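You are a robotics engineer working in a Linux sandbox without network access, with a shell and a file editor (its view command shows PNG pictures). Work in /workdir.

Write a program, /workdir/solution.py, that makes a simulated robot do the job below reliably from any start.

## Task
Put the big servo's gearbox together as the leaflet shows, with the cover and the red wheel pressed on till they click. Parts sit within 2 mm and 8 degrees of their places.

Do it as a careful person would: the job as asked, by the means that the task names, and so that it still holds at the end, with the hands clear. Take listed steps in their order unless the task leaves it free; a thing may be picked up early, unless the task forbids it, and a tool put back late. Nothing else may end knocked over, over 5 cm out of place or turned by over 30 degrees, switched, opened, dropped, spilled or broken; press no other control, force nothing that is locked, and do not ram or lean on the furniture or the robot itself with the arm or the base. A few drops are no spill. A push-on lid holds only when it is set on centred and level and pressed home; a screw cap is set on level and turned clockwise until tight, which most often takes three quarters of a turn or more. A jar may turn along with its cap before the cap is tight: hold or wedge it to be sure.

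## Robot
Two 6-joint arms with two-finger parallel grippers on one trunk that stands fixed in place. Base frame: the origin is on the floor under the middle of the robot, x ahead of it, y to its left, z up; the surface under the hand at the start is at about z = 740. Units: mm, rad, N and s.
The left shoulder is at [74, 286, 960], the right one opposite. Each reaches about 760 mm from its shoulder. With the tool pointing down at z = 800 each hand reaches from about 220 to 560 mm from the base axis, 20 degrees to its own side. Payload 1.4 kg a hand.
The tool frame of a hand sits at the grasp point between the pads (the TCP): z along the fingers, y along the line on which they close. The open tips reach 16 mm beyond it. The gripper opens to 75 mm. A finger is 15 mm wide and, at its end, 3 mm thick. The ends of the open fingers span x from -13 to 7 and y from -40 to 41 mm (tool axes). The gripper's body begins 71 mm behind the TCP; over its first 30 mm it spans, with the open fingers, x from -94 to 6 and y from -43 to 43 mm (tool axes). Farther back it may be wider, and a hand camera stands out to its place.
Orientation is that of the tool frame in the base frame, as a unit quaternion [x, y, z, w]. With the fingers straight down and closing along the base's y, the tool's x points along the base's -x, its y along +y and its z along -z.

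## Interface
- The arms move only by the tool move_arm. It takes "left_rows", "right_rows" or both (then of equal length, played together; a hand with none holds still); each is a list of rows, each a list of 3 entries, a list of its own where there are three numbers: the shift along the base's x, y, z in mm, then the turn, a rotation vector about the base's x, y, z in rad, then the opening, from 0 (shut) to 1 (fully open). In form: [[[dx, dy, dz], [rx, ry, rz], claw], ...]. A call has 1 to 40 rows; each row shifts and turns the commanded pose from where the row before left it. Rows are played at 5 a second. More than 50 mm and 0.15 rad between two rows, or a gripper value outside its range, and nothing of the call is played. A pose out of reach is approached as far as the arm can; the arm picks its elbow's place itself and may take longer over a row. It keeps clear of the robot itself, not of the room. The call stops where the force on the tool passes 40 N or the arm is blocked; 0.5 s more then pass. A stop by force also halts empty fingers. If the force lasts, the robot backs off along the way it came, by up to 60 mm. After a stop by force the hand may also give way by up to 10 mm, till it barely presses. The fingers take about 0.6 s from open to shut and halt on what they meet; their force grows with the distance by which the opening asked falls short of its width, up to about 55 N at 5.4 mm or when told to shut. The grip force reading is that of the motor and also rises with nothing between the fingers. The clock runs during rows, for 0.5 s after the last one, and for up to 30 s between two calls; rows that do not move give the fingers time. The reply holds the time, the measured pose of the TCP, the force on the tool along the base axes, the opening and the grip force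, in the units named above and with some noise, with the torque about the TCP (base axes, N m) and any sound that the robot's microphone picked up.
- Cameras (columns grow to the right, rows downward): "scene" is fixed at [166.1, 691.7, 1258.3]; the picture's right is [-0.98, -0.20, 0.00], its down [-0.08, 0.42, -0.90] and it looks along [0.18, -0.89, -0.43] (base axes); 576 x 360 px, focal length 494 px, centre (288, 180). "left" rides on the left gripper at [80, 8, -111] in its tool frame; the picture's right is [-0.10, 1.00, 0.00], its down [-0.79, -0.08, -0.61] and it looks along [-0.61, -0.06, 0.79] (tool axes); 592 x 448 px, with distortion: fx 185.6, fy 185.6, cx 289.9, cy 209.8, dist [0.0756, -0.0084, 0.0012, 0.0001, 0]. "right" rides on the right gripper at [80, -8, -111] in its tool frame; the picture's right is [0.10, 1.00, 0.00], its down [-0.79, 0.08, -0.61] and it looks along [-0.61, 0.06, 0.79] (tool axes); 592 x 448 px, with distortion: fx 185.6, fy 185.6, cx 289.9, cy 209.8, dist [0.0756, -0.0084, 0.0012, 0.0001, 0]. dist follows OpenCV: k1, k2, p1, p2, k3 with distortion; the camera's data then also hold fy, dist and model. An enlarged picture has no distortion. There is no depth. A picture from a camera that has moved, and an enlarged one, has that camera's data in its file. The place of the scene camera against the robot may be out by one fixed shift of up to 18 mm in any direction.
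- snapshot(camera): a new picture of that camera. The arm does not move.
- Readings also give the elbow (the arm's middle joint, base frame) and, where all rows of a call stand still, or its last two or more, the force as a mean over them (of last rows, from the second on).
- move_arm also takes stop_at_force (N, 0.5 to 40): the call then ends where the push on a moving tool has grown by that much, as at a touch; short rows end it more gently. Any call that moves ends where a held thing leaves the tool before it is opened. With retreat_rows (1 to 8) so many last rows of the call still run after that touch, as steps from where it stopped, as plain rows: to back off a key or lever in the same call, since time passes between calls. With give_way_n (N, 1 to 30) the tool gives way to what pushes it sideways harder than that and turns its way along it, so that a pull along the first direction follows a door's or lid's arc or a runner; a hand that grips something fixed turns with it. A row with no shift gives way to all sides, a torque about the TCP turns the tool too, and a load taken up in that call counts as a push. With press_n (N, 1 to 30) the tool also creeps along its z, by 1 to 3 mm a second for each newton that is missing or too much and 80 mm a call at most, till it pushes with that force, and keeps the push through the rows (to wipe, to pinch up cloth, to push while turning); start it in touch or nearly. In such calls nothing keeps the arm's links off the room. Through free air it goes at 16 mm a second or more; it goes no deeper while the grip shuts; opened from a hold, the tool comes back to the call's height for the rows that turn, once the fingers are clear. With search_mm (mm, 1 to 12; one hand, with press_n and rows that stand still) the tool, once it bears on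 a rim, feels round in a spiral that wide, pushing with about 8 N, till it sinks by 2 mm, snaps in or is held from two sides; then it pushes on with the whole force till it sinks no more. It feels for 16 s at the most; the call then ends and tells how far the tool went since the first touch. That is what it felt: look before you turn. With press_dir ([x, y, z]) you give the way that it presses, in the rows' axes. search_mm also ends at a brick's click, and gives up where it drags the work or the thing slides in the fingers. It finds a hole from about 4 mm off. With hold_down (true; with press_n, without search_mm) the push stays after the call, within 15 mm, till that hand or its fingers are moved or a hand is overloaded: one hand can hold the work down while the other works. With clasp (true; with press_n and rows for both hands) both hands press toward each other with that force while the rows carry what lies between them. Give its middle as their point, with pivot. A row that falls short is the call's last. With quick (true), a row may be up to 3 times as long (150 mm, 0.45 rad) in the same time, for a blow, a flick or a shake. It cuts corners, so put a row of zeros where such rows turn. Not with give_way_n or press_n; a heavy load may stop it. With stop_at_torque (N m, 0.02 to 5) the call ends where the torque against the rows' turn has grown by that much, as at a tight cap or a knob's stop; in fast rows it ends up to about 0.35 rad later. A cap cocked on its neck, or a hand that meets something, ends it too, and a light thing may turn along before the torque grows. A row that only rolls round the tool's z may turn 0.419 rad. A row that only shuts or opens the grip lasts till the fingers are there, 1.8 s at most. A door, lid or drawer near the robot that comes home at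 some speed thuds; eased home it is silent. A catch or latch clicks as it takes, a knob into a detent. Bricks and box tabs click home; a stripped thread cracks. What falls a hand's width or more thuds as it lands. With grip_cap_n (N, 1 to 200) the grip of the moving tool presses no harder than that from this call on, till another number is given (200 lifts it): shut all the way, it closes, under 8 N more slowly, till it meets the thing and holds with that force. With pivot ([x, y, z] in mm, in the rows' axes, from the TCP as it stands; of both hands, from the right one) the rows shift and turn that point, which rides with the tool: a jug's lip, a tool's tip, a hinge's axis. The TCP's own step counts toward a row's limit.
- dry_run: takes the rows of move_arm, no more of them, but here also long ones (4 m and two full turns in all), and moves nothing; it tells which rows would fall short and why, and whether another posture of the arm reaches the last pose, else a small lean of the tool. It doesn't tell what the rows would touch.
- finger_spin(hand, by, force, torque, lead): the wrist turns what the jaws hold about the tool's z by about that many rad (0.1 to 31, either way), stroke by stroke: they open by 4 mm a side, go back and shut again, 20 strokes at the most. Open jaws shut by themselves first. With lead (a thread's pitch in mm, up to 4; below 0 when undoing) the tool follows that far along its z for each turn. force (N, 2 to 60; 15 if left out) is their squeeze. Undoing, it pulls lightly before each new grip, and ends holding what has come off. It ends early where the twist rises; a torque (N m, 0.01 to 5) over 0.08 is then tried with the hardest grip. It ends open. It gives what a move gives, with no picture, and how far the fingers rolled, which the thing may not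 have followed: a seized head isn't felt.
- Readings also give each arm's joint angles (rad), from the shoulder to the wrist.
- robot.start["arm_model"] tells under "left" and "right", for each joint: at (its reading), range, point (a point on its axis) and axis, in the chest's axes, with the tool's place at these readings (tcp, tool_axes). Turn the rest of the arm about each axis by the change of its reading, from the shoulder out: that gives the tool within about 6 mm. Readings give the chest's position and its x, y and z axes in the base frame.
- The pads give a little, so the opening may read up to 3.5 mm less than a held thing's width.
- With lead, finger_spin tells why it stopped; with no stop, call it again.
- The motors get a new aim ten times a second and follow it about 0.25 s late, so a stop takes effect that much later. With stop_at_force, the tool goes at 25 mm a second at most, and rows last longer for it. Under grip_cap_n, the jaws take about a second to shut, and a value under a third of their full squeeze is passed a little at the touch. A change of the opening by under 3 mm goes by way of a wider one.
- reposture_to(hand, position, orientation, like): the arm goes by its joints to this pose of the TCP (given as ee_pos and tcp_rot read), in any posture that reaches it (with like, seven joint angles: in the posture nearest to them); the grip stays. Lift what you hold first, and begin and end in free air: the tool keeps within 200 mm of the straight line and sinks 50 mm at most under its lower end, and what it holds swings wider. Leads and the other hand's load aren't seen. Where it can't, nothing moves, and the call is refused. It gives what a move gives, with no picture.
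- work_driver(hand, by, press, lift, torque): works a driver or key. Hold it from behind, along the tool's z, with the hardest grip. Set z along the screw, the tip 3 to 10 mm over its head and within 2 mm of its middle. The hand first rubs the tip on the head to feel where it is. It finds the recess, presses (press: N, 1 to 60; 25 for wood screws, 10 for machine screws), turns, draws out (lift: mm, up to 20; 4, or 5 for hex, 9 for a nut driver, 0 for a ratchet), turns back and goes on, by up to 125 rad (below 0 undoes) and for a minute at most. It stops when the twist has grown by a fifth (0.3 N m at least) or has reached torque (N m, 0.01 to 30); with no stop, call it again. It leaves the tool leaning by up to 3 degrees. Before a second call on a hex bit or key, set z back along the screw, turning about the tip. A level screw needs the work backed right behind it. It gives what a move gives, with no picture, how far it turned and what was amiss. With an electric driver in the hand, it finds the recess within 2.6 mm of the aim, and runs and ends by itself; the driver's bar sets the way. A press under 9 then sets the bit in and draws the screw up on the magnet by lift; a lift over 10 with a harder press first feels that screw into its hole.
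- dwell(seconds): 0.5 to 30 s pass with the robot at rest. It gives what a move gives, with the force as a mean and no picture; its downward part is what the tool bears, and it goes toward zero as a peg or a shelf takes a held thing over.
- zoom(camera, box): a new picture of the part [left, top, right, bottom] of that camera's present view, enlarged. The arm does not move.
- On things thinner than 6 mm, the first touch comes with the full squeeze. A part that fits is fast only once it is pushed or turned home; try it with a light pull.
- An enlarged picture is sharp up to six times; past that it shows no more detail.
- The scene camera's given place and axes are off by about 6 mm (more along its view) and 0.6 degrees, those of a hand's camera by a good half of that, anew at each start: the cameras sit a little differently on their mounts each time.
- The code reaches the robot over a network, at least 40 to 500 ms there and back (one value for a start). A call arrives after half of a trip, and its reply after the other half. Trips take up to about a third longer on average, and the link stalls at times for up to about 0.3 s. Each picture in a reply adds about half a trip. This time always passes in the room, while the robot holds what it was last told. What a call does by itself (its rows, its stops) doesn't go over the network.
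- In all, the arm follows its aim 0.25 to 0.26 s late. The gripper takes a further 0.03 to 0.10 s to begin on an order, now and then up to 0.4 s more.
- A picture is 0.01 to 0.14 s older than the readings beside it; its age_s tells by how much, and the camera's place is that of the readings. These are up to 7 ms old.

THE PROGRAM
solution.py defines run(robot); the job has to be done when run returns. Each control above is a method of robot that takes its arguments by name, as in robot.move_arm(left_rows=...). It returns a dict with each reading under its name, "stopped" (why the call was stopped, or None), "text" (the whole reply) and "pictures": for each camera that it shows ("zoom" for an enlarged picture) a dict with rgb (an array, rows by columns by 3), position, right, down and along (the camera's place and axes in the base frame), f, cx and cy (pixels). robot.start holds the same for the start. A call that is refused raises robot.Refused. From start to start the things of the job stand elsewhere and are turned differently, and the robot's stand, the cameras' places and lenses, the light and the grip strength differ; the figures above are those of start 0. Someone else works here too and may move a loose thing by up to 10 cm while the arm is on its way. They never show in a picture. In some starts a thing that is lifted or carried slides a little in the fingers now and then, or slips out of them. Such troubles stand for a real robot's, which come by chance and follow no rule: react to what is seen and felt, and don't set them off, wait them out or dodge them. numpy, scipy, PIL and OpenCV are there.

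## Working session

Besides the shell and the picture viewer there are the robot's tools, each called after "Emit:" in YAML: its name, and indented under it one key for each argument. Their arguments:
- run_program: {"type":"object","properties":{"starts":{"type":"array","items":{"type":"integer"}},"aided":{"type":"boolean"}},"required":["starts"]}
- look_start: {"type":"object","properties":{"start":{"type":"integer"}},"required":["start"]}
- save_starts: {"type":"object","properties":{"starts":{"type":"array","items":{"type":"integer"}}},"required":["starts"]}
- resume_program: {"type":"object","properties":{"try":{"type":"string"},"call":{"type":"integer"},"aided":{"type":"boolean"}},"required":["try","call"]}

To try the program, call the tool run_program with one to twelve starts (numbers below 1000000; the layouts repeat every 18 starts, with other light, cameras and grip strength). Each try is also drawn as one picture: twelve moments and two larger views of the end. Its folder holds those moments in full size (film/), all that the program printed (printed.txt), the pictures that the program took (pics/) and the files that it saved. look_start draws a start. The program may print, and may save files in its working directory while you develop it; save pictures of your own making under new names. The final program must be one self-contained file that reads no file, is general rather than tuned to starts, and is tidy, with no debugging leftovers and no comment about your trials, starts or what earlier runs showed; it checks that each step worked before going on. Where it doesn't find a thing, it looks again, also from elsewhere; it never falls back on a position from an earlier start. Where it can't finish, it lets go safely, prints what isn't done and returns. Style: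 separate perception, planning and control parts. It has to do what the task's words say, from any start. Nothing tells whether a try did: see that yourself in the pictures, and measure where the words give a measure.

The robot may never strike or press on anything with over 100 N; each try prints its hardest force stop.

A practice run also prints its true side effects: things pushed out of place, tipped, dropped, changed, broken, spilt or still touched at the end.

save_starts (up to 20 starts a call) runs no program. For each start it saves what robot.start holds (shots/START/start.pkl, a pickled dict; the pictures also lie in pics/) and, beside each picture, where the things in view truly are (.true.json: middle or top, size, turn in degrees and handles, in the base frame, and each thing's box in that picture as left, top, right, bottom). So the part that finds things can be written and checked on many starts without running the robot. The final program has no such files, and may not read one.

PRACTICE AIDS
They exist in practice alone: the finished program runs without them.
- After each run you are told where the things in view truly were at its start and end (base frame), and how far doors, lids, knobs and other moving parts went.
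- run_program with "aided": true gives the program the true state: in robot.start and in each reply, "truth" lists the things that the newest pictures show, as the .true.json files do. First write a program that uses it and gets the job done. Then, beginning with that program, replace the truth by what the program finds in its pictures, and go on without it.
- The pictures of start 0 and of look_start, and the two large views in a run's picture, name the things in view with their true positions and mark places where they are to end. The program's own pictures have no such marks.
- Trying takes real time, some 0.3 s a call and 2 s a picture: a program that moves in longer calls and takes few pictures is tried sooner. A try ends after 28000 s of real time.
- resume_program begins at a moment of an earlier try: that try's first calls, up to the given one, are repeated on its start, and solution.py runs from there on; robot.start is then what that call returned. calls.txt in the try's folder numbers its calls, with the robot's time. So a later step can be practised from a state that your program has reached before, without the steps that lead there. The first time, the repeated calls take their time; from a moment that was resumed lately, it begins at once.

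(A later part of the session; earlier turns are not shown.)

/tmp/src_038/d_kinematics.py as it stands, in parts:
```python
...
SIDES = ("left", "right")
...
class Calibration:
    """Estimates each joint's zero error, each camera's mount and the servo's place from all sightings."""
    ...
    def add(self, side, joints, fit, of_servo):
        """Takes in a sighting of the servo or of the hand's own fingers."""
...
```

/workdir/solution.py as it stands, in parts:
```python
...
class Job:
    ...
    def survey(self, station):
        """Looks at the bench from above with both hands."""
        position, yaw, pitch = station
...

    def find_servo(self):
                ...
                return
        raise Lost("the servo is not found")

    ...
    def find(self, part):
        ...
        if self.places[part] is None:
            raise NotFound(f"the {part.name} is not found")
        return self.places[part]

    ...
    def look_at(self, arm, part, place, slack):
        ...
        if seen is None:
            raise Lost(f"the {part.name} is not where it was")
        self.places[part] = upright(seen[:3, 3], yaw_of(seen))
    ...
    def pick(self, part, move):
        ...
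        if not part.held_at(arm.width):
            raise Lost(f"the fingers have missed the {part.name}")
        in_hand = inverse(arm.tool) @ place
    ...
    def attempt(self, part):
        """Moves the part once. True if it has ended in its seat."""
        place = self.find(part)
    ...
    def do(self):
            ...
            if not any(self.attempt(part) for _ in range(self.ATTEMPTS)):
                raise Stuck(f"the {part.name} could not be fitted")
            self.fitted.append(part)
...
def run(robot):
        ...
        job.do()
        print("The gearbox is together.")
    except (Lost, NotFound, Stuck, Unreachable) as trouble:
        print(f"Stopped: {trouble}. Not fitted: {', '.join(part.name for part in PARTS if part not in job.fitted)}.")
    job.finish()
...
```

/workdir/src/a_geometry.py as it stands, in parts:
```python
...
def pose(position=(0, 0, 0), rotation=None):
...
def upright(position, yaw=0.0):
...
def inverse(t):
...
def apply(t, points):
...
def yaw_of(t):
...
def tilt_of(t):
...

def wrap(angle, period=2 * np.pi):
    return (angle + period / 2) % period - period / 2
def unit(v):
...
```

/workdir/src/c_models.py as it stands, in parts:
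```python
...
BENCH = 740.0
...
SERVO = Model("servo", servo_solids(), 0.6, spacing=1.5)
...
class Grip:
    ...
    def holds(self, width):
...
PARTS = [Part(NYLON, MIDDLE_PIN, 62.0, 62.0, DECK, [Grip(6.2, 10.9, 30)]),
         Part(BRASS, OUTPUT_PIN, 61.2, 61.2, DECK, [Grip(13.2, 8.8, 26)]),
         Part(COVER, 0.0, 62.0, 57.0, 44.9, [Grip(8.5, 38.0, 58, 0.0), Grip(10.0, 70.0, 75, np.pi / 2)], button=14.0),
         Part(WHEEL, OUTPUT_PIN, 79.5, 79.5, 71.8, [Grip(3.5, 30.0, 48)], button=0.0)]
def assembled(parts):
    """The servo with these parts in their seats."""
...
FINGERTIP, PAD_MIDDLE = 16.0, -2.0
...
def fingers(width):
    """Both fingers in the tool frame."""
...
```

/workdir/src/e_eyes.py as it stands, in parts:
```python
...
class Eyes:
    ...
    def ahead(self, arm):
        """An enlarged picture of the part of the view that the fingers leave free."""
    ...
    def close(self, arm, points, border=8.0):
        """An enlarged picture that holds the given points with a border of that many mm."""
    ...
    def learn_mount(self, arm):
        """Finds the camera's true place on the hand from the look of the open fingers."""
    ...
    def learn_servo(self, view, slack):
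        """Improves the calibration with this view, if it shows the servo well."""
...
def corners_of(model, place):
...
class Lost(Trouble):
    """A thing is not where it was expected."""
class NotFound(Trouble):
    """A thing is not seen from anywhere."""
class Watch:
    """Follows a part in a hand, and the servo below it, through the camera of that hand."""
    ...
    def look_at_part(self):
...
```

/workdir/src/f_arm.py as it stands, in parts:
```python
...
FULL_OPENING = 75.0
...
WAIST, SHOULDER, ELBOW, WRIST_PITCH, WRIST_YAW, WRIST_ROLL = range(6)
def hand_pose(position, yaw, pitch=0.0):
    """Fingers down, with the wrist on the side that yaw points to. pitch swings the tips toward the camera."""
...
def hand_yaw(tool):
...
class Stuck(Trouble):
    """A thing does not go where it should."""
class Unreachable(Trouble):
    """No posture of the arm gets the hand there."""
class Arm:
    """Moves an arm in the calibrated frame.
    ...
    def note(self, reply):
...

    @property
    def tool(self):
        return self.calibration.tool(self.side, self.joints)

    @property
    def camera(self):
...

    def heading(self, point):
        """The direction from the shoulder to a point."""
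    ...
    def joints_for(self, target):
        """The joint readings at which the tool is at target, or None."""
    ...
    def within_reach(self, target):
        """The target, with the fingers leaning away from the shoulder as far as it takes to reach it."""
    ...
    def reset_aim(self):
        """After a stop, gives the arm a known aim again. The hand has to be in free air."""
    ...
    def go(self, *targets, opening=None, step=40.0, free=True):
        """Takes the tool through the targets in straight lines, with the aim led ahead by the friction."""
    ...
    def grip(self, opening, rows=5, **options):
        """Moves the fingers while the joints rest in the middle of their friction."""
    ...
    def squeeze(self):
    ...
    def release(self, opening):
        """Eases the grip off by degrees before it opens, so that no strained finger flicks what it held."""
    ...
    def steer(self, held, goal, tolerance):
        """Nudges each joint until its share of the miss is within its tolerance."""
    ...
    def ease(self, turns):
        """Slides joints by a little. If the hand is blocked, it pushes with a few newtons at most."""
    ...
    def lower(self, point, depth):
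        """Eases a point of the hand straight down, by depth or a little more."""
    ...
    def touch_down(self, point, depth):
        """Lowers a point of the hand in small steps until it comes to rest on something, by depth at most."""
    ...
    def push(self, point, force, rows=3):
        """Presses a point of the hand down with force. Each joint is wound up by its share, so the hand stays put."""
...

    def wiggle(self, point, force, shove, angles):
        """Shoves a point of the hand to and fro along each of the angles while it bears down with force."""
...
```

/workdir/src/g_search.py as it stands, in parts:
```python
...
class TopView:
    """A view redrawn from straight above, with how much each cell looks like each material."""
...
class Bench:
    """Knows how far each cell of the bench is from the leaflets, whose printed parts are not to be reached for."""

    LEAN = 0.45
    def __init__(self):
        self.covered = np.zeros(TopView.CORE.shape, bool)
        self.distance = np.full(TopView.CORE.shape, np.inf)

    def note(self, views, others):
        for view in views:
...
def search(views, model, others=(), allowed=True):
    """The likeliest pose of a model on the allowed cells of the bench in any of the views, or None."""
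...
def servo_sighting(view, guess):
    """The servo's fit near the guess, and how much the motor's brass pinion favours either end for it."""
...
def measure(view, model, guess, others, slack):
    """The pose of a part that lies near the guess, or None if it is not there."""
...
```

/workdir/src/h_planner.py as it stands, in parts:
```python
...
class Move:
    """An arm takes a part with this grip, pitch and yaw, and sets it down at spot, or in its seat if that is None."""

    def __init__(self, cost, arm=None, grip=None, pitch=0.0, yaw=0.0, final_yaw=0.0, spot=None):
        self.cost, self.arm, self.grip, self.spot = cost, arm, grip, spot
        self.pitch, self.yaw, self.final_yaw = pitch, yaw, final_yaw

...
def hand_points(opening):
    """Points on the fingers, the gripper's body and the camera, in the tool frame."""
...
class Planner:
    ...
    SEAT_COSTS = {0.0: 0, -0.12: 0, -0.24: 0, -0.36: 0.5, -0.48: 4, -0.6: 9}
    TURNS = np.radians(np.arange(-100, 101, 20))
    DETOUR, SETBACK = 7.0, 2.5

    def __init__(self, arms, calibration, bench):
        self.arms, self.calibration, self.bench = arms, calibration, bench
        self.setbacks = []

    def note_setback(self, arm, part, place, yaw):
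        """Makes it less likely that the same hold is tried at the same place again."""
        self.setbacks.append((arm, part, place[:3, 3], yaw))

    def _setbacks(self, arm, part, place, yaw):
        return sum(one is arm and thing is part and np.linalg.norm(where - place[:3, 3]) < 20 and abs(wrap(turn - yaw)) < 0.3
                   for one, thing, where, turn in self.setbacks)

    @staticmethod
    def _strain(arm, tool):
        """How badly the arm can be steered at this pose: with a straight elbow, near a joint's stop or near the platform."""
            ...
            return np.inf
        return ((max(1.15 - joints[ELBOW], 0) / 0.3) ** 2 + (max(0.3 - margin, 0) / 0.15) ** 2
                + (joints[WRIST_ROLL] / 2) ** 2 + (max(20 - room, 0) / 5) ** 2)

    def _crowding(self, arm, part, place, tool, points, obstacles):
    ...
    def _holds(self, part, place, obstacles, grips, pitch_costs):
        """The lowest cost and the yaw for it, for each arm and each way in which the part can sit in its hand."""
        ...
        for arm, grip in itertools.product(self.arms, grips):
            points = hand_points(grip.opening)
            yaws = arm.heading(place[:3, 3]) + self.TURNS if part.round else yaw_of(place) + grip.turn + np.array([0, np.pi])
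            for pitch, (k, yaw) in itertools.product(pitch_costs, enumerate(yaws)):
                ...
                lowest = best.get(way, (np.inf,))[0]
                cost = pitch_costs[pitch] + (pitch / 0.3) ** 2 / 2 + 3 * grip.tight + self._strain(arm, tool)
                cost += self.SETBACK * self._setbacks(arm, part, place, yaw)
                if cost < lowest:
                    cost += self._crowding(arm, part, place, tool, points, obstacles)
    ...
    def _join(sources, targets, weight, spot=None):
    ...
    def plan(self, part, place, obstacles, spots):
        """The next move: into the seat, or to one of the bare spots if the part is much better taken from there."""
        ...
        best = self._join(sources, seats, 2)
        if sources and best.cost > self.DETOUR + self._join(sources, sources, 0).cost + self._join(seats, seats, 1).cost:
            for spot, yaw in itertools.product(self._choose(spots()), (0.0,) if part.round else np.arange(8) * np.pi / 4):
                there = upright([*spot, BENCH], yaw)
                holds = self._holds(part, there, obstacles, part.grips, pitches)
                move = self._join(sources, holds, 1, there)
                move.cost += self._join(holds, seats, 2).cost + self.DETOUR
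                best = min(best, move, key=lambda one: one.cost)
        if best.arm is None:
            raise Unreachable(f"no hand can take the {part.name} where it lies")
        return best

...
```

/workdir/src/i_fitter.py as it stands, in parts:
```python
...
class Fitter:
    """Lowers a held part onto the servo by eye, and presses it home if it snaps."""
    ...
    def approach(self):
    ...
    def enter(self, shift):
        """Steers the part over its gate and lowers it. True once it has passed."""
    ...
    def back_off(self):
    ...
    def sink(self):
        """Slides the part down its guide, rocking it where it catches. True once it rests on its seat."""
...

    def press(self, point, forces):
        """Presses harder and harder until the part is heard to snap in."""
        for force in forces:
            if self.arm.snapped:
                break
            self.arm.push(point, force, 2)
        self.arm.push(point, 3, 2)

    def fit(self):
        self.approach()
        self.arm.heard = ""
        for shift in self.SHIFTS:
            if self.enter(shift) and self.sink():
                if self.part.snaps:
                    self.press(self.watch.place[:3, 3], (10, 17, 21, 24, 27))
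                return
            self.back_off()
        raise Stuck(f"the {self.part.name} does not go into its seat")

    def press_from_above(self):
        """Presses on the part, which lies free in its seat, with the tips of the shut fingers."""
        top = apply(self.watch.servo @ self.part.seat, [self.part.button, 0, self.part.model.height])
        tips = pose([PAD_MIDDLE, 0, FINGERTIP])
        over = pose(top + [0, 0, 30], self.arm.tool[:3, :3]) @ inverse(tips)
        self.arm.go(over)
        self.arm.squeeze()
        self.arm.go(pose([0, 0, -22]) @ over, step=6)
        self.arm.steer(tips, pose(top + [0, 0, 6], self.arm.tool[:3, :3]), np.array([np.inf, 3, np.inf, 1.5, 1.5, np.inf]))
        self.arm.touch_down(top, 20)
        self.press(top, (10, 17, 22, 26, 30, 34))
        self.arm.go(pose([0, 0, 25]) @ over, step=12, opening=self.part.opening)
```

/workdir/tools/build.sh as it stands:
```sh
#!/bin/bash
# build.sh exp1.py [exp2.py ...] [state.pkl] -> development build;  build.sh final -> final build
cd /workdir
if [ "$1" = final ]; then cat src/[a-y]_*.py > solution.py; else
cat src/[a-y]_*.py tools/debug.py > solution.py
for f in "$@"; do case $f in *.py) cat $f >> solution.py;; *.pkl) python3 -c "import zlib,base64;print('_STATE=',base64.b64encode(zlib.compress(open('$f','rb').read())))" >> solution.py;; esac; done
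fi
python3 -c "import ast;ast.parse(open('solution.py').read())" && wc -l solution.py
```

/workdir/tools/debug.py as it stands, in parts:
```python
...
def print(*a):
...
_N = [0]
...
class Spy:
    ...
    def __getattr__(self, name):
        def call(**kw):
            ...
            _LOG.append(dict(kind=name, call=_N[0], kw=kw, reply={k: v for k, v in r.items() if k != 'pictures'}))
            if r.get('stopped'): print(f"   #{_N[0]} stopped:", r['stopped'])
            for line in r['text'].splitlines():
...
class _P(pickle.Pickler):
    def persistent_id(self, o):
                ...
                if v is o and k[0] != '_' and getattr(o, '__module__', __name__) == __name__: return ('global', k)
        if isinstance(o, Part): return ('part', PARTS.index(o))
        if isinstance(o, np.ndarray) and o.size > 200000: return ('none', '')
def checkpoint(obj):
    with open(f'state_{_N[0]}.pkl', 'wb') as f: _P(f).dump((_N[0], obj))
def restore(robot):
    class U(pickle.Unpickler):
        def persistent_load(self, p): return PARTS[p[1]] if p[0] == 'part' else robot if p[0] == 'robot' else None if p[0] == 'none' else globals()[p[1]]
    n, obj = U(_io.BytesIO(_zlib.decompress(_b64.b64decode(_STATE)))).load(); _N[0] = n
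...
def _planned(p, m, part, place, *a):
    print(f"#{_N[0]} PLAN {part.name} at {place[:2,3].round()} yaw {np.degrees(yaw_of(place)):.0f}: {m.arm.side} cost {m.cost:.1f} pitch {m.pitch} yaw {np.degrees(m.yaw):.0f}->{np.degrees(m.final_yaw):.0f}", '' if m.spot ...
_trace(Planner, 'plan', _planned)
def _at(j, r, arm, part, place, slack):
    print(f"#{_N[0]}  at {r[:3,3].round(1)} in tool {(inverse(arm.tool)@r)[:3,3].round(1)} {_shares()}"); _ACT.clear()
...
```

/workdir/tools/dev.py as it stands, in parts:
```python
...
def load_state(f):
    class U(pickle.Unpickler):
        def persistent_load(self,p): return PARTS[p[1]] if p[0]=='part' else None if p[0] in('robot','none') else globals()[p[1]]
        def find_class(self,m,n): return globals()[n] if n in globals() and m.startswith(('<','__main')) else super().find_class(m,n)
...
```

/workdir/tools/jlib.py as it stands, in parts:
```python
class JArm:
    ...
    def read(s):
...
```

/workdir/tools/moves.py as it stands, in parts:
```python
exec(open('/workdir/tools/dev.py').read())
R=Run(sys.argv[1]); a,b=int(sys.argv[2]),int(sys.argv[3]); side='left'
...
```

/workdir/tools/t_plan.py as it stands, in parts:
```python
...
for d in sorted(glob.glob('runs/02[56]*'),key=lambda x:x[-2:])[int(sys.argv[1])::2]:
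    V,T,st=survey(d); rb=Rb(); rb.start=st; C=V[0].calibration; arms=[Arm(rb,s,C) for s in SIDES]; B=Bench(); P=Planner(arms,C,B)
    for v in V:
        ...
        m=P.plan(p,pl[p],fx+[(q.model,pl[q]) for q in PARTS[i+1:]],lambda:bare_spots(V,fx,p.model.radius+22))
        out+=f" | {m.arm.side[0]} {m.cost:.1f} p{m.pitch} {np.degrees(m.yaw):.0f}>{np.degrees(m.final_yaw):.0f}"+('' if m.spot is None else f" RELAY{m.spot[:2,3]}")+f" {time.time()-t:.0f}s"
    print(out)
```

```bash
cd /workdir && python3 - <<'E'
def sub(f,a,b,n=1):
    s=open('src/'+f).read(); assert s.count(a)>=1,(f,a); assert n!=1 or s.count(a)==1,(f,a,s.count(a)); open('src/'+f,'w').write(s.replace(a,b))
s=open('src/i_fitter.py').read()
a=s.index('    def press(self, point, forces):'); 
s=s[:a]+'''    def fit(self):
        self.approach()
        for shift in self.SHIFTS:
            if self.enter(shift) and self.sink():
                if self.part.snaps:
                    self.arm.press(self.watch.place[:3, 3], (10, 17, 21, 24, 27))
                return
            self.back_off()
        raise Stuck(f"the {self.part.name} does not go into its seat")


def press_from_above(arm, part, place):
    """Presses on a part that lies free in its seat, with the tips of the shut fingers."""
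    top = apply(place, [part.button, 0, part.model.height])
    tips = pose([PAD_MIDDLE, 0, FINGERTIP])
    over = pose(top + [0, 0, 30], arm.tool[:3, :3]) @ inverse(tips)
    arm.go(over)
    arm.squeeze()
    arm.go(pose([0, 0, -22]) @ over, step=6)
    arm.steer(tips, pose(top + [0, 0, 6], arm.tool[:3, :3]), np.array([np.inf, 3, np.inf, 1.5, 1.5, np.inf]))
    arm.touch_down(top, 20)
    arm.press(top, (10, 17, 22, 26, 30, 34))
    arm.go(pose([0, 0, 25]) @ over, step=12, opening=part.grips[0].opening)
'''
open('src/i_fitter.py','w').write(s)
sub('f_arm.py','''    def wiggle(self''','''    def press(self, point, forces):
        """Pushes harder and harder until a catch is heard to take."""
        for force in forces:
            if self.snapped or self.aim_unsure:
                break
            self.push(point, force, 2)
        self.push(point, 3, 2)

    def wiggle(self''')
sub('f_arm.py','''    def heading(self, point):''','''    @property
    def loaded(self):
        return self.opening == 0 and self.width > 2

    def heading(self, point):''')
sub('a_geometry.py','''def wrap(angle''','''def levelled(t):
    """The pose without its tilt, if that is slight."""
    return upright(t[:3, 3], yaw_of(t)) if tilt_of(t) < 0.12 else t


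def wrap(angle''')
sub('g_search.py','''    """Knows how far each cell of the bench is from the leaflets, whose printed parts are not to be reached for."""
''','''    """Knows where the leaflets stand, whose printed parts are not to be reached for, and where a part was sought in vain."""
''')
sub('g_search.py','''        self.distance = np.full(TopView.CORE.shape, np.inf)
''','''        self.distance = np.full(TopView.CORE.shape, np.inf)
        self.misses = []
''')
sub('g_search.py','''    @property
    def free(self):
        return self.distance > 8
''','''    def allowed(self, part):
        """The cells where the part may lie."""
        misses = sum(np.linalg.norm(TopView.CELLS - place[:2, 3], axis=-1) < 25 for one, place in self.misses if one is part)
        return (self.distance > 8) & (misses < 2)
''')
E
cat > src/j_job.py <<'E'


# ======================================================================================
# Control: the job
# ======================================================================================

class Job:
    PARKING = (260, 400, 980)
    STATIONS = [((295, 170, 1010), 0.0, -0.25), ((290, 150, 980), -0.2, 0.1), ((400, 200, 960), -0.7, -0.15),
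                ((330, 260, 980), 0.2, -0.25)]
    TRAVEL = 100.0
    ATTEMPTS = 12

    def __init__(self, robot):
        self.calibration = Calibration(robot.start)
        self.eyes = Eyes(robot, self.calibration)
        self.arms = [Arm(robot, side, self.calibration) for side in SIDES]
        self.bench = Bench()
        self.planner = Planner(self.calibration, self.bench)
        self.troubles = (Trouble, robot.Refused, np.linalg.LinAlgError)
        self.fitted, self.places, self.origins, self.views, self.parked = [], {}, {}, [], set()
        self.assembly, self.watch = SERVO, None

    @property
    def fixtures(self):
        return [] if self.calibration.servo is None else [(self.assembly, self.calibration.servo)]

    # ---- getting about

    def rise(self, arm, height=BENCH + TRAVEL + 26):
        if arm.tool[2, 3] < height - 3:
            arm.go(arm.within_reach(pose([0, 0, height - arm.tool[2, 3]]) @ arm.tool), step=25)
        if arm.aim_unsure:
            arm.reset_aim()

    def park(self, arm):
        if arm not in self.parked:
            self.rise(arm)
            position = np.multiply(self.PARKING, [1, arm.sign, 1])
            arm.go(hand_pose(position, arm.heading(position)))
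            self.parked.add(arm)

    def call_up(self, arm):
        """Gets the other arm out of the way and this one clear of the bench."""
        for other in self.arms:
            if other is not arm:
                self.park(other)
        self.parked.discard(arm)
        self.rise(arm)

    def face_servo(self, arm, turn, height, pitch):
        """Takes the open hand over the servo, or as near to that as it comfortably reaches."""
        above = self.calibration.servo[:3, 3] + [0, 0, height]
        outward = (above - arm.chain.points[0]) * [1, 1, 0]
        above -= unit(outward) * max(np.linalg.norm(outward) - 480, 0)
        self.call_up(arm)
        arm.go(arm.within_reach(hand_pose(above, arm.heading(above) + turn, pitch)), opening=FULL_OPENING)

    # ---- finding things

    def survey(self, station):
        """Looks at the bench from above with both hands."""
        position, yaw, pitch = station
        for arm in sorted(self.arms, key=lambda one: one.sign * one.tool[1, 3]):
            self.rise(arm)
            self.parked.discard(arm)
            arm.go(arm.within_reach(hand_pose(np.multiply(position, [1, arm.sign, 1]), arm.sign * yaw, pitch)), opening=FULL_OPENING)
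        self.views = [self.eyes.ahead(arm) for arm in self.arms]

    def find_servo(self):
        for station in self.STATIONS * 2:
            self.survey(station)
            for arm, wide in zip(self.arms, self.views):
                guess = search([wide], SERVO)
                if guess is not None:
                    view = self.eyes.close(arm, corners_of(SERVO, guess), 20)
                    fit = servo_sighting(view, guess)
                    if fit is not None:
                        self.calibration.add(arm.side, view.joints, fit, True)
            if self.calibration.servo is not None:
                return
        raise NotFound("the servo is not found")

    def calibrate(self, arm):
        """Looks at the servo from several sides, to learn where this hand truly is. True if that has worked."""
        knows_mount, sightings = False, 0
        for stance in ((0, 135, 0), (1, 115, 0), (-1, 110, 0), (0, 110, -0.35), (0.5, 150, -0.2), (-0.5, 130, -0.2)):
            self.face_servo(arm, *stance)
            knows_mount = knows_mount or self.eyes.learn_mount(arm)
            slack = 12 if sightings else 35
            view = self.eyes.close(arm, corners_of(SERVO, self.calibration.servo), slack)
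            sightings += self.eyes.learn_servo(view, slack)
            if knows_mount and sightings == 4:
                break
        return knows_mount and sightings >= 2

    def note_parts(self):
        self.bench.note(self.views, self.fixtures)
        for part in PARTS[len(self.fitted):]:
            found = search(self.views, part.model, self.fixtures, self.bench.allowed(part))
            self.places[part] = self.places.get(part) if found is None else found

    def find(self, part):
        for _ in range(2):
            for station in self.STATIONS:
                if self.places[part] is None:
                    self.survey(station)
                    self.note_parts()
            if self.places[part] is not None:
                return self.places[part]
            self.bench.misses.clear()
        raise NotFound(f"the {part.name} is not found")

    def bare_spots(self, part):
        self.survey(self.STATIONS[0])
        return bare_spots(self.views, self.fixtures, part.model.radius + 22)

    def look_at(self, arm, part, slack):
        """Measures a part from close by."""
        expected, self.places[part] = self.places[part], None
        view = self.eyes.close(arm, corners_of(part.model, expected), slack + 6)
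        seen = measure(view, part.model, expected, self.fixtures, slack)
        if seen is None:
            self.bench.misses.append((part, expected))
            raise Lost(f"the {part.name} is not where it was")
        self.places[part] = levelled(seen)
        return self.places[part]

    def seated(self, arm, part):
        """Looks whether the part sits in its seat, from other sides too if it does not seem to."""
        for stance in (None, (0.7, 125, -0.1), (-0.7, 125, -0.1)):
            if stance:
                self.face_servo(arm, *stance)
            servo = self.calibration.servo
            view = self.eyes.close(arm, apply(servo, Watch.BODY), 25)
            fit = view.fit(self.assembly, [servo], [(part.model, servo @ part.seat)], (3, 3, 3, 0.005, 0.005, 0.02), 8, 0.7)
            servo = view.camera @ fit.place if fit.share > 0.5 else servo
            place = measure(view, part.model, servo @ part.seat, [(self.assembly, servo)], 20 if stance else 4)
            if place is not None:
                self.places[part] = levelled(place)
                miss = inverse(servo @ part.seat) @ place
                if np.linalg.norm(miss[:2, 3]) < 2 and miss[2, 3] < 3 and tilt_of(miss) < 0.1:
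                    return True
        return False

    # ---- handling a part

    def line_up(self, part, move, height, tolerance):
        """Steers the open fingers to that height over their grasp. Returns the turns of the joints that are left."""
        for allowed in (1.5, 1.5, 2, 3):
            place = self.look_at(move.arm, part, 4)
            held = inverse(move.over(place, height)) @ place
            turns, miss = move.arm.miss(held, place)
            if (miss < allowed * tolerance).all():
                return turns
            move.arm.steer(held, place, tolerance)
        raise Stuck(f"the fingers do not get round the {part.name}")

    def reach_for(self, part, move):
        """Brings the open fingers down on either side of the part."""
        arm, place = move.arm, self.places[part]
        rim = part.model.height - move.grip.tips + 6 if move.grip.tight else 0
        self.call_up(arm)
        arm.go(*(arm.within_reach(move.over(place, height)) for height in (self.TRAVEL, 50 + rim)), opening=move.grip.opening)
        arm.go(move.over(self.look_at(arm, part, 22), rim + 14), step=15)
        arm.go(move.over(self.look_at(arm, part, 7), rim + 1), step=8, free=False)
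        if move.grip.tight:
            turns = self.line_up(part, move, rim - 7, np.array([np.inf, np.inf, np.inf, 0.6, 0.6, 1.0]))
            arm.ease(np.eye(6)[SHOULDER] * (turns[SHOULDER] + 0.014))
            arm.lower(arm.tool[:3, 3], 4)
            self.line_up(part, move, 0, np.array([np.inf, 2, np.inf, 4, 4, np.inf]))
        else:
            self.line_up(part, move, 0, np.array([np.inf, 0.8, np.inf, 1.5, 1.2, np.inf if part.round else 1.5]))

    def pick(self, part, move):
        arm = move.arm
        self.reach_for(part, move)
        place, self.places[part] = self.places[part], None
        if place[2, 3] < BENCH + 20:
            self.origins[part] = place[:2, 3], move.yaw
        arm.squeeze()
        if not move.grip.holds(arm.width):
            raise Lost(f"the fingers have missed the {part.name}")
        in_hand = inverse(arm.tool) @ place
        in_hand[1, 3] = 0
        self.watch, arm.heard = Watch(self.eyes, arm, part.model, in_hand, self.assembly), ""
        self.rise(arm, BENCH + self.TRAVEL + arm.tool[2, 3] - place[2, 3])
        self.watch.look_at_part()

    def let_go(self, arm):
        """Opens the fingers a little and draws them straight up."""
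        self.watch = None
        arm.release(arm.width + 11)
        arm.go(arm.within_reach(pose([0, 0, 40]) @ arm.tool), step=12)

    def put_down(self, part, spot, yaw):
        """Sets the held part on the bench, with the hand turned to yaw if it can be."""
        arm, to_tool = self.watch.arm, inverse(self.watch.in_hand)
        tools = [upright([*spot, BENCH], turn - hand_yaw(to_tool)) @ to_tool for turn in (yaw, arm.heading(spot))]
        tool = min(tools, key=lambda one: arm.joints_for(one) is None)
        self.rise(arm, tool[2, 3] + self.TRAVEL)
        arm.go(arm.within_reach(pose([0, 0, self.TRAVEL]) @ tool), arm.within_reach(pose([0, 0, 12]) @ tool), step=30)
        arm.touch_down(self.watch.place[:3, 3], 24)
        self.places[part] = upright([*self.watch.place[:2, 3], BENCH], yaw_of(self.watch.place))
        self.let_go(arm)

    def secure(self, arm, part):
        """True if the part, which no hand holds, is in its seat and, where it has a catch, has been heard to snap in."""
        for presses_left in (2, 1, 0):
            if not self.seated(arm, part):
                break
            if arm.snapped or not part.snaps:
                return True
            if presses_left:
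                press_from_above(arm, part, self.places[part])
        return False

    def carry_out(self, part, move):
        """True if the move has left the part in its seat."""
        self.planner.note_try(move.arm, part, self.places[part], move.yaw)
        self.pick(part, move)
        if move.spot is not None:
            self.put_down(part, move.spot[:2, 3], move.final_yaw)
            return False
        self.planner.note_try(move.arm, part, self.calibration.servo @ part.seat, move.final_yaw)
        Fitter(move.arm, part, self.watch, move.final_yaw).fit()
        self.let_go(move.arm)
        return self.secure(move.arm, part)

    def recover(self, part, move):
        """Puts back the part if it is still held, or looks where it has gone. True if that is its seat."""
        arm, carried = move.arm, self.watch is not None
        if carried and arm.loaded:
            self.put_down(part, *self.origins[part])
            return False
        self.watch = None
        arm.grip(move.grip.opening, 3)
        self.rise(arm)
        if self.places[part] is None:
            self.places[part] = search([self.eyes.wide(arm)], part.model, self.fixtures, self.bench.allowed(part))
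        return carried and self.places[part] is None and self.secure(arm, part)

    def attempt(self, part):
        """Moves the part once. True if it has ended in its seat."""
        place = self.find(part)
        others = [(other.model, self.places[other]) for other in PARTS[len(self.fitted) + 1:] if self.places[other] is not None]
        move = self.planner.plan(part, place, self.fixtures + others, lambda: self.bare_spots(part))
        if move.arm is None:
            print(f"no hand can take the {part.name} where it seems to lie")
            self.bench.misses.append((part, place))
            self.places[part] = None
            return False
        try:
            return self.carry_out(part, move)
        except self.troubles as trouble:
            print(trouble)
            return self.recover(part, move)

    def do(self):
        self.find_servo()
        nearer_last = sorted(self.arms, key=lambda one: -one.sign * self.calibration.servo[1, 3])
        self.planner.arms = [arm for arm in nearer_last if self.calibrate(arm) or self.calibrate(arm)]
        self.note_parts()
        for part in PARTS:
            if not any(self.attempt(part) for _ in range(self.ATTEMPTS)):
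                raise Stuck(f"the {part.name} could not be fitted")
            self.fitted.append(part)
            self.assembly = assembled(self.fitted)

    def finish(self):
        """Sets down whatever is still held and takes both hands out of the way."""
        for arm in self.arms:
            if arm.loaded:
                arm.touch_down(arm.tool[:3, 3], 160)
                self.let_go(arm)
        for arm in self.arms:
            self.park(arm)


def run(robot):
    job = Job(robot)
    try:
        job.do()
        print("The gearbox is together.")
    except job.troubles as trouble:
        print(f"Stopped: {trouble}. Not fitted: {', '.join(part.name for part in PARTS if part not in job.fitted)}.")
    try:
        job.finish()
    except job.troubles as trouble:
        print(f"The hands could not be parked: {trouble}.")
E
python3 - <<'E'
def sub(f,a,b,n=1):
    f=f if '/' in f else 'src/'+f
    s=open(f).read(); assert s.count(a)>=1,(f,a); assert n!=1 or s.count(a)==1,(f,a,s.count(a)); open(f,'w').write(s.replace(a,b))
sub('h_planner.py','''    def __init__(self, arms, calibration, bench):
        self.arms, self.calibration, self.bench = arms, calibration, bench
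        self.setbacks = []

    def note_setback(self, arm, part, place, yaw):
        """Makes it less likely that the same hold is tried at the same place again."""
        self.setbacks.append((arm, part, place[:3, 3], yaw))

    def _setbacks(self, arm, part, place, yaw):
        return sum(one is arm and thing is part and np.linalg.norm(where - place[:3, 3]) < 20 and abs(wrap(turn - yaw)) < 0.3
                   for one, thing, where, turn in self.setbacks)
''','''    def __init__(self, calibration, bench):
        self.calibration, self.bench = calibration, bench
        self.arms, self.tries = [], []

    def note_try(self, arm, part, place, yaw):
        """Makes it less likely that the same hold is tried at the same place again."""
        self.tries.append((arm, part, place[:3, 3], yaw))

    def _tried(self, arm, part, place, yaw):
        return sum(one is arm and thing is part and np.linalg.norm(where - place[:3, 3]) < 20 and abs(wrap(turn - yaw)) < 0.3
                   for one, thing, where, turn in self.tries)
''')
sub('h_planner.py','self.SETBACK * self._setbacks(','self.REPEAT * self._tried(')
sub('h_planner.py','DETOUR, SETBACK = 7.0, 2.5','DETOUR, REPEAT = 7.0, 1.5')
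sub('h_planner.py','''        if best.arm is None:
            raise Unreachable(f"no hand can take the {part.name} where it lies")
''','')
sub('h_planner.py','''    """An arm takes a part with this grip, pitch and yaw, and sets it down at spot, or in its seat if that is None."""
''','''    """An arm takes a part with this grip, pitch and yaw, and sets it down at spot, or in its seat if that is None.

    A move without an arm says that there is none.
    """
''')
sub('j_job.py','nearer_last = sorted(self.arms, key=lambda one: -one.sign * self.calibration.servo[1, 3])\n        self.planner.arms = [arm for arm in nearer_last','nearer_first = sorted(self.arms, key=lambda one: -one.sign * self.calibration.servo[1, 3])\n        self.planner.arms = [arm for arm in nearer_first')
sub('tools/debug.py','''def _at(j, r, arm, part, place, slack):''','''def _at(j, r, arm, part, slack):''')
sub('tools/debug.py','''    print(f"#{_N[0]} PLAN {part.name} at {place[:2,3].round()} yaw {np.degrees(yaw_of(place)):.0f}: {m.arm.side} cost''','''    if m.arm: print(f"#{_N[0]} PLAN {part.name} at {place[:2,3].round()} yaw {np.degrees(yaw_of(place)):.0f} tilt {np.degrees(tilt_of(place)):.0f}: {m.arm.side} grip {m.grip.width} cost''')
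sub('tools/debug.py','''        if isinstance(o, Part): return ('part', PARTS.index(o))
''','''        if isinstance(o, Part): return ('part', PARTS.index(o))
        if isinstance(o, type) and o.__name__ == 'Refused': return ('refused', '')
''')
sub('tools/debug.py','''robot if p[0] == 'robot' else None''','''robot if p[0] == 'robot' else robot.Refused if p[0] == 'refused' else None''')
sub('tools/dev.py','''None if p[0] in('robot','none')''','''None if p[0] in('robot','none','refused')''')
sub('tools/debug.py','''            if r.get('stopped'): print''','''            if 'out of reach' in r['text']: print(f"   #{_N[0]} stopped short:", [l for l in r['text'].splitlines() if 'out of reach' in l][0][-90:])
            if r.get('stopped'): print''')
sub('tools/t_plan.py','P=Planner(arms,C,B)','P=Planner(C,B); P.arms=arms')
sub('tools/t_plan.py','''{m.arm.side[0]} {m.cost''','''{m.arm.side[0]}{'T'*m.grip.tight} {m.cost''')
E
export OMP_NUM_THREADS=1 OPENBLAS_NUM_THREADS=1; (python3 tools/t_plan.py 0 > /tmp/p0 2>&1 & python3 tools/t_plan.py 1 > /tmp/p1 2>&1; wait); sort /tmp/p0 /tmp/p1
```

```text
18 S [387. -32.] 89 | r 0.0 p0.0 10>40 4s | l 1.1 p-0.12 -89>-46 2s | l 10.0 p0.18 28>360 RELAY[328.  80.] 13s | r 0.0 p0.0 45>38 6s
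19 S [432.  61.] 87 | l 0.1 p0.0 -28>-32 4s | l 0.3 p-0.12 -81>-34 3s | r 8.2 p0.0 88>45 RELAY[280.  38.] 11s | r 2.0 p-0.24 27>43 5s
20 S [379. -37.] 90 | r 0.7 p-0.12 78>40 3s | r 0.1 p0.0 65>38 5s | l 0.8 p-0.12 357>270 1s | r 0.0 p0.0 58>38 3s
21 S [380.  18.] 90 | l 0.3 p-0.12 -32>-40 4s | l 0.2 p0.0 -69>-42 5s | l 0.5 p0.0 2>270 1s | l 0.0 p0.0 -64>-42 3s
22 S [388. -32.] 89 | l 0.2 p-0.12 -38>-45 3s | l 0.6 p-0.12 -81>-46 3s | r 0.8 p0.0 -63>89 2s | r 0.2 p-0.12 29>38 6s
23 S [385. -24.] 90 | l 8.9 p0.36 -16>-72 RELAY[288.   6.] 10s | r 0.2 p-0.12 54>39 3s | rT 15.5 p0.36 367>360 RELAY[ 346. -142.] 38s | r 0.2 p0.0 102>39 6s
24 S [493.  68.] 91 | l 5.7 p-0.36 -47>-27 9s | l 1.0 p-0.24 -47>-29 7s | l 2.0 p-0.24 34>271 2s | r 8.3 p-0.36 28>40 11s
25 S [422. -77.] 91 | r 0.1 p0.0 63>33 5s | r 0.0 p0.0 44>30 4s | r 0.8 p0.0 109>91 2s | r 0.0 p0.0 32>30 7s
26 S [387.  18.] 90 | l 0.6 p-0.12 -70>-40 6s | l 0.1 p0.0 -45>-42 4s | r 7.9 p0.0 40>315 RELAY[280. -38.] 27s | l 0.1 p0.0 -27>-62 6s
27 S [437.  68.] 91 | l 1.2 p-0.24 -43>-31 8s | l 0.2 p-0.12 -8>-33 9s | l 8.1 p0.18 13>315 RELAY[280.  38.] 20s | l 0.2 p-0.12 -28>-33 6s
28 S [487. 123.] 91 | l 0.3 p-0.12 -3>-21 7s | l 0.3 p-0.12 -31>-24 8s | r 10.1 p-0.36 62>90 RELAY[296.  48.] 23s | l 0.4 p-0.12 -49>-24 4s
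29 S [442. -82.] 90 | r 0.2 p0.0 54>11 5s | r 0.0 p0.0 29>29 6s | r 1.1 p0.0 -91>90 2s | r 0.1 p0.0 6>29 7s
30 S [442.  17.] 91 | r 1.0 p-0.24 30>40 5s | r 1.0 p-0.24 22>39 7s | l 6.2 p-0.36 288>271 3s | l 1.0 p-0.24 -45>-37 3s
31 S [435. -80.] 90 | r 0.1 p0.0 48>51 4s | r 0.8 p0.0 -76>29 8s | r 11.8 p0.18 76>315 RELAY[280.  54.] 6s | r 0.0 p0.0 8>29 6s
32 S [388. -25.] 90 | r 0.0 p0.0 10>41 5s | r 0.0 p0.0 23>39 4s | l 1.7 p-0.12 284>270 1s | r 0.1 p0.0 67>39 4s
33 S [374. -34.] 91 | r 0.2 p0.0 83>41 6s | l 0.7 p-0.12 -28>-48 4s | r 0.9 p0.0 -78>91 2s | l 0.3 p-0.12 -29>-48 4s
34 S [376. 127.] 91 | l 0.0 p0.0 -43>-27 5s | l 0.0 p0.0 -20>-30 5s | r 8.2 p0.0 111>360 RELAY[366. -58.] 31s | l 0.1 p0.0 -15>-30 4s
35 S [494. -32.] 90 | r 1.9 p-0.24 22>33 6s | r 1.2 p-0.24 42>31 5s | l 9.0 p-0.36 20>270 2s | r 1.4 p-0.24 53>31 6s
```

```bash
cd /workdir && python3 - <<'E'
def sub(f,a,b,n=1):
    f=f if '/' in f else 'src/'+f
    s=open(f).read(); assert s.count(a)>=1,(f,a); assert n!=1 or s.count(a)==1,(f,a,s.count(a)); open(f,'w').write(s.replace(a,b))
sub('h_planner.py','''        return ((max(1.15 - joints[ELBOW], 0) / 0.3) ** 2 + (max(0.3 - margin, 0) / 0.15) ** 2
                + (joints[WRIST_ROLL] / 2) ** 2 + (max(20 - room, 0) / 5) ** 2)
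''','''        return (max(1.15 - joints[ELBOW], 0) / 0.3) ** 2 + (max(0.3 - margin, 0) / 0.15) ** 2 + (max(20 - room, 0) / 5) ** 2
''')
sub('h_planner.py','''    TURNS = np.radians(np.arange(-100, 101, 20))''','''    TURNS = np.radians(sorted(range(-100, 101, 20), key=abs))''')
sub('h_planner.py','''            points = hand_points(grip.opening)
            yaws = arm.heading(place[:3, 3]) + self.TURNS if''','''            points, heading = hand_points(grip.opening), arm.heading(place[:3, 3])
            yaws = heading + self.TURNS if''')
sub('h_planner.py','''                cost = pitch_costs[pitch] + (pitch / 0.3) ** 2 / 2 + 3 * grip.tight + self._strain(arm, tool)
                cost += self.REPEAT * self._tried(arm, part, place, yaw)
''','''                cost = pitch_costs[pitch] + (pitch / 0.3) ** 2 / 2 + (wrap(yaw - heading) / 2) ** 2
                cost += 3 * grip.tight + self.REPEAT * self._tried(arm, part, place, yaw)
                if cost < lowest:
                    cost += self._strain(arm, tool)
''')
sub('h_planner.py','''                holds = self._holds(part, there, obstacles, part.grips, pitches)
''','''                holds = self._holds(part, there, obstacles, grips, pitches)
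''')
sub('h_planner.py','''self._join(seats, seats, 1).cost:
''','''self._join(seats, seats, 1).cost:
            grips = part.grips[:1] if best.cost < 2 * self.DETOUR else part.grips
''')
E
export OMP_NUM_THREADS=1 OPENBLAS_NUM_THREADS=1; (python3 tools/t_plan.py 0 > /tmp/p0 2>&1 & python3 tools/t_plan.py 1 > /tmp/p1 2>&1; wait); sort /tmp/p0 /tmp/p1 | cut -c1-170; tools/build.sh
```

```text
18 S [387. -32.] 89 | r 0.0 p0.0 10>40 2s | l 1.1 p-0.12 -89>-46 1s | l 10.2 p0.18 28>360 RELAY[328.  80.] 14s | r 0.0 p0.0 45>38 3s
19 S [432.  61.] 87 | l 0.1 p0.0 -28>-32 2s | l 0.4 p-0.12 -81>-34 1s | r 8.4 p0.0 88>45 RELAY[280.  38.] 11s | r 2.0 p-0.24 27>43 3s
20 S [379. -37.] 90 | r 0.7 p-0.12 58>40 2s | r 0.1 p0.0 65>38 2s | l 0.9 p-0.12 357>270 1s | r 0.0 p0.0 58>38 1s
21 S [380.  18.] 90 | l 0.3 p-0.12 -32>-40 2s | l 0.3 p0.0 -69>-42 3s | l 0.6 p0.0 2>270 1s | l 0.0 p0.0 -64>-42 1s
22 S [388. -32.] 89 | l 0.2 p-0.12 -38>-45 1s | l 0.6 p-0.12 -81>-46 1s | r 0.9 p0.0 -63>89 1s | r 0.2 p-0.12 29>38 2s
23 S [385. -24.] 90 | l 8.9 p0.36 -16>-72 RELAY[288.   6.] 4s | r 0.2 p-0.12 54>39 1s | rT 15.7 p0.36 367>360 RELAY[ 346. -142.] 22s | r 0.3 p0.0 102>39 1s
24 S [493.  68.] 91 | l 5.7 p-0.36 -47>-27 6s | l 1.0 p-0.24 -47>-29 1s | l 2.0 p-0.24 34>271 1s | r 8.3 p-0.36 28>40 4s
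25 S [422. -77.] 91 | r 0.1 p0.0 63>33 2s | r 0.0 p0.0 44>30 1s | r 0.9 p0.0 109>91 1s | r 0.0 p0.0 32>30 2s
26 S [387.  18.] 90 | l 0.6 p-0.12 -70>-40 2s | l 0.1 p0.0 -45>-42 1s | r 8.1 p0.0 40>315 RELAY[280. -38.] 13s | l 0.1 p0.0 -27>-22 1s
27 S [437.  68.] 91 | l 1.2 p-0.24 -43>-31 2s | l 0.2 p-0.12 -8>-33 3s | l 8.3 p0.18 13>315 RELAY[280.  38.] 11s | l 0.2 p-0.12 -28>-33 2s
28 S [487. 123.] 91 | l 0.3 p-0.12 -3>-21 3s | l 0.3 p-0.12 -31>-24 2s | r 10.3 p-0.36 62>90 RELAY[296.   0.] 14s | l 0.4 p-0.12 -49>-24 2s
29 S [442. -82.] 90 | r 0.2 p0.0 54>51 1s | r 0.0 p0.0 29>29 2s | r 1.2 p0.0 -91>90 1s | r 0.1 p0.0 6>29 3s
30 S [442.  17.] 91 | r 1.0 p-0.24 30>40 2s | r 1.0 p-0.24 22>39 2s | l 6.2 p-0.36 288>271 1s | l 1.0 p-0.24 -45>-37 1s
31 S [435. -80.] 90 | r 0.1 p0.0 48>31 1s | r 0.8 p0.0 -76>29 3s | r 12.0 p-0.36 76>135 RELAY[280.  54.] 3s | r 0.0 p0.0 8>29 3s
32 S [388. -25.] 90 | r 0.0 p0.0 10>41 2s | r 0.0 p0.0 23>39 1s | l 1.7 p-0.12 284>270 1s | r 0.1 p0.0 67>39 1s
33 S [374. -34.] 91 | r 0.2 p-0.12 23>41 2s | l 0.7 p-0.12 -28>-48 1s | r 1.1 p0.0 -78>91 1s | l 0.3 p-0.12 -29>-48 1s
34 S [376. 127.] 91 | l 0.0 p0.0 -43>-27 1s | l 0.0 p0.0 -20>-30 2s | r 8.4 p0.0 111>360 RELAY[366. -58.] 17s | l 0.1 p0.0 -55>-30 2s
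35 S [494. -32.] 90 | r 1.9 p-0.24 22>33 2s | r 1.2 p-0.24 42>31 2s | l 9.0 p-0.36 20>270 1s | r 1.4 p-0.24 53>31 2s
1876 solution.py
```

Emit:
run_program:
  starts: [41,50,54,60]

```text
start 41: the program ran to its end; ended at 478 s after 295 calls; force stops 0; side effects: none; picture: runs/041_start41/film.png
truly, at the start (base frame, mm): nylon gear middle [227.0, 57.0, 746.0], turned 66.0 degrees; output gear middle [337.0, 84.0, 753.0], turned -85.0 degrees; gear cover middle [234.0, -36.0, 751.0], turned -83.0 degrees; servo wheel middle [305.0, -82.0, 745.0], turned 106.0 degrees; new propeller middle [345.0, -350.0, 746.0], turned 0.0 degrees; leaflet middle [610.0, -20.0, 873.0], turned -89.0 degrees; spinner nut middle [280.0, -415.0, 755.0], turned -90.0 degrees; cracked propeller middle [215.0, -490.0, 746.0], turned -90.0 degrees
truly, at the end (base frame, mm): nylon gear middle [385.0, -21.0, 798.0], turned 150.0 degrees; output gear middle [385.0, -40.0, 806.0], turned -96.0 degrees; gear cover middle [385.0, -30.0, 797.0], turned -90.0 degrees; servo wheel middle [385.0, -40.0, 818.0], turned 120.0 degrees; spinner nut middle [280.0, -415.0, 755.0], turned -90.0 degrees; cracked propeller middle [215.0, -490.0, 746.0], turned -90.0 degrees; new propeller middle [345.0, -350.0, 746.0], turned 0.0 degrees; scrap tray middle [335.0, -695.0, 752.0], turned -90.0 degrees; leaflet middle [634.0, -520.0, 873.0], turned -90.0 degrees
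   #74 stopped: stopped in row 1 (right hand): the held thing left the tool; the commanded pose is now the measured one
The gearbox is together.

start 50: the program ran to its end; ended at 397 s after 248 calls; force stops 0; side effects: none; picture: runs/041_start50/film.png
truly, at the start (base frame, mm): nylon gear middle [417.0, -235.0, 746.0], turned 67.0 degrees; output gear middle [392.0, -162.0, 753.0], turned 38.0 degrees; gear cover middle [253.0, -147.0, 751.0], turned -76.0 degrees; servo wheel middle [283.0, -59.0, 745.0], turned 134.0 degrees; new propeller middle [345.0, -350.0, 746.0], turned 0.0 degrees; spinner nut middle [280.0, -415.0, 755.0], turned -90.0 degrees; cracked propeller middle [215.0, -490.0, 746.0], turned -90.0 degrees; leaflet middle [632.0, -47.0, 873.0], turned -99.0 degrees
truly, at the end (base frame, mm): nylon gear middle [385.0, -21.0, 798.0], turned 74.0 degrees; output gear middle [385.0, -40.0, 806.0], turned 50.0 degrees; gear cover middle [385.0, -30.0, 797.0], turned -90.0 degrees; servo wheel middle [385.0, -40.0, 818.0], turned 91.0 degrees; spinner nut middle [280.0, -415.0, 755.0], turned -90.0 degrees; cracked propeller middle [215.0, -490.0, 746.0], turned -90.0 degrees; new propeller middle [345.0, -350.0, 746.0], turned 0.0 degrees; scrap tray middle [335.0, -695.0, 752.0], turned -90.0 degrees; leaflet middle [634.0, -520.0, 873.0], turned -90.0 degrees
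The gearbox is together.

start 54: the program ran to its end; ended at 493 s after 275 calls; force stops 0; side effects: none; picture: runs/041_start54/film.png
truly, at the start (base frame, mm): nylon gear middle [366.0, -244.0, 746.0], turned -35.0 degrees; output gear middle [247.0, 86.0, 753.0], turned -68.0 degrees; gear cover middle [244.0, -28.0, 751.0], turned 28.0 degrees; servo wheel middle [459.0, -116.0, 745.0], turned -132.0 degrees; new propeller middle [345.0, -350.0, 746.0], turned 0.0 degrees; spinner nut middle [280.0, -415.0, 755.0], turned -90.0 degrees; cracked propeller middle [215.0, -490.0, 746.0], turned -90.0 degrees; leaflet middle [659.0, -6.0, 873.0], turned -103.0 degrees
truly, at the end (base frame, mm): nylon gear middle [385.0, -21.0, 798.0], turned -3.0 degrees; output gear middle [385.0, -40.0, 806.0], turned -29.0 degrees; gear cover middle [385.0, -30.0, 797.0], turned -90.0 degrees; servo wheel middle [385.0, -40.0, 818.0], turned -149.0 degrees; spinner nut middle [280.0, -415.0, 755.0], turned -90.0 degrees; new propeller middle [345.0, -350.0, 746.0], turned 0.0 degrees; cracked propeller middle [215.0, -490.0, 746.0], turned -90.0 degrees; scrap tray middle [335.0, -695.0, 752.0], turned -90.0 degrees; leaflet middle [634.0, -520.0, 873.0], turned -90.0 degrees
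the cover is not where it was
The gearbox is together.

start 60: the program ran to its end; ended at 467 s after 298 calls; force stops 0; side effects: none; picture: runs/041_start60/film.png
truly, at the start (base frame, mm): nylon gear middle [561.0, 45.0, 746.0], turned 130.0 degrees; output gear middle [359.0, -26.0, 753.0], turned -62.0 degrees; gear cover middle [385.0, 76.0, 751.0], turned 34.0 degrees; servo wheel middle [523.0, -55.0, 745.0], turned 70.0 degrees; new propeller middle [445.0, -250.0, 746.0], turned 0.0 degrees; spinner nut middle [380.0, -315.0, 755.0], turned -90.0 degrees; cracked propeller middle [315.0, -390.0, 746.0], turned -90.0 degrees
truly, at the end (base frame, mm): nylon gear middle [485.0, 79.0, 798.0], turned 127.0 degrees; output gear middle [485.0, 60.0, 806.0], turned -43.0 degrees; gear cover middle [485.0, 70.0, 797.0], turned -90.0 degrees; servo wheel middle [485.0, 60.0, 818.0], turned 150.0 degrees; cracked propeller middle [315.0, -390.0, 746.0], turned -90.0 degrees; spinner nut middle [380.0, -315.0, 755.0], turned -90.0 degrees; new propeller middle [445.0, -250.0, 746.0], turned 0.0 degrees; scrap tray middle [435.0, -595.0, 752.0], turned -90.0 degrees
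The gearbox is together.
```

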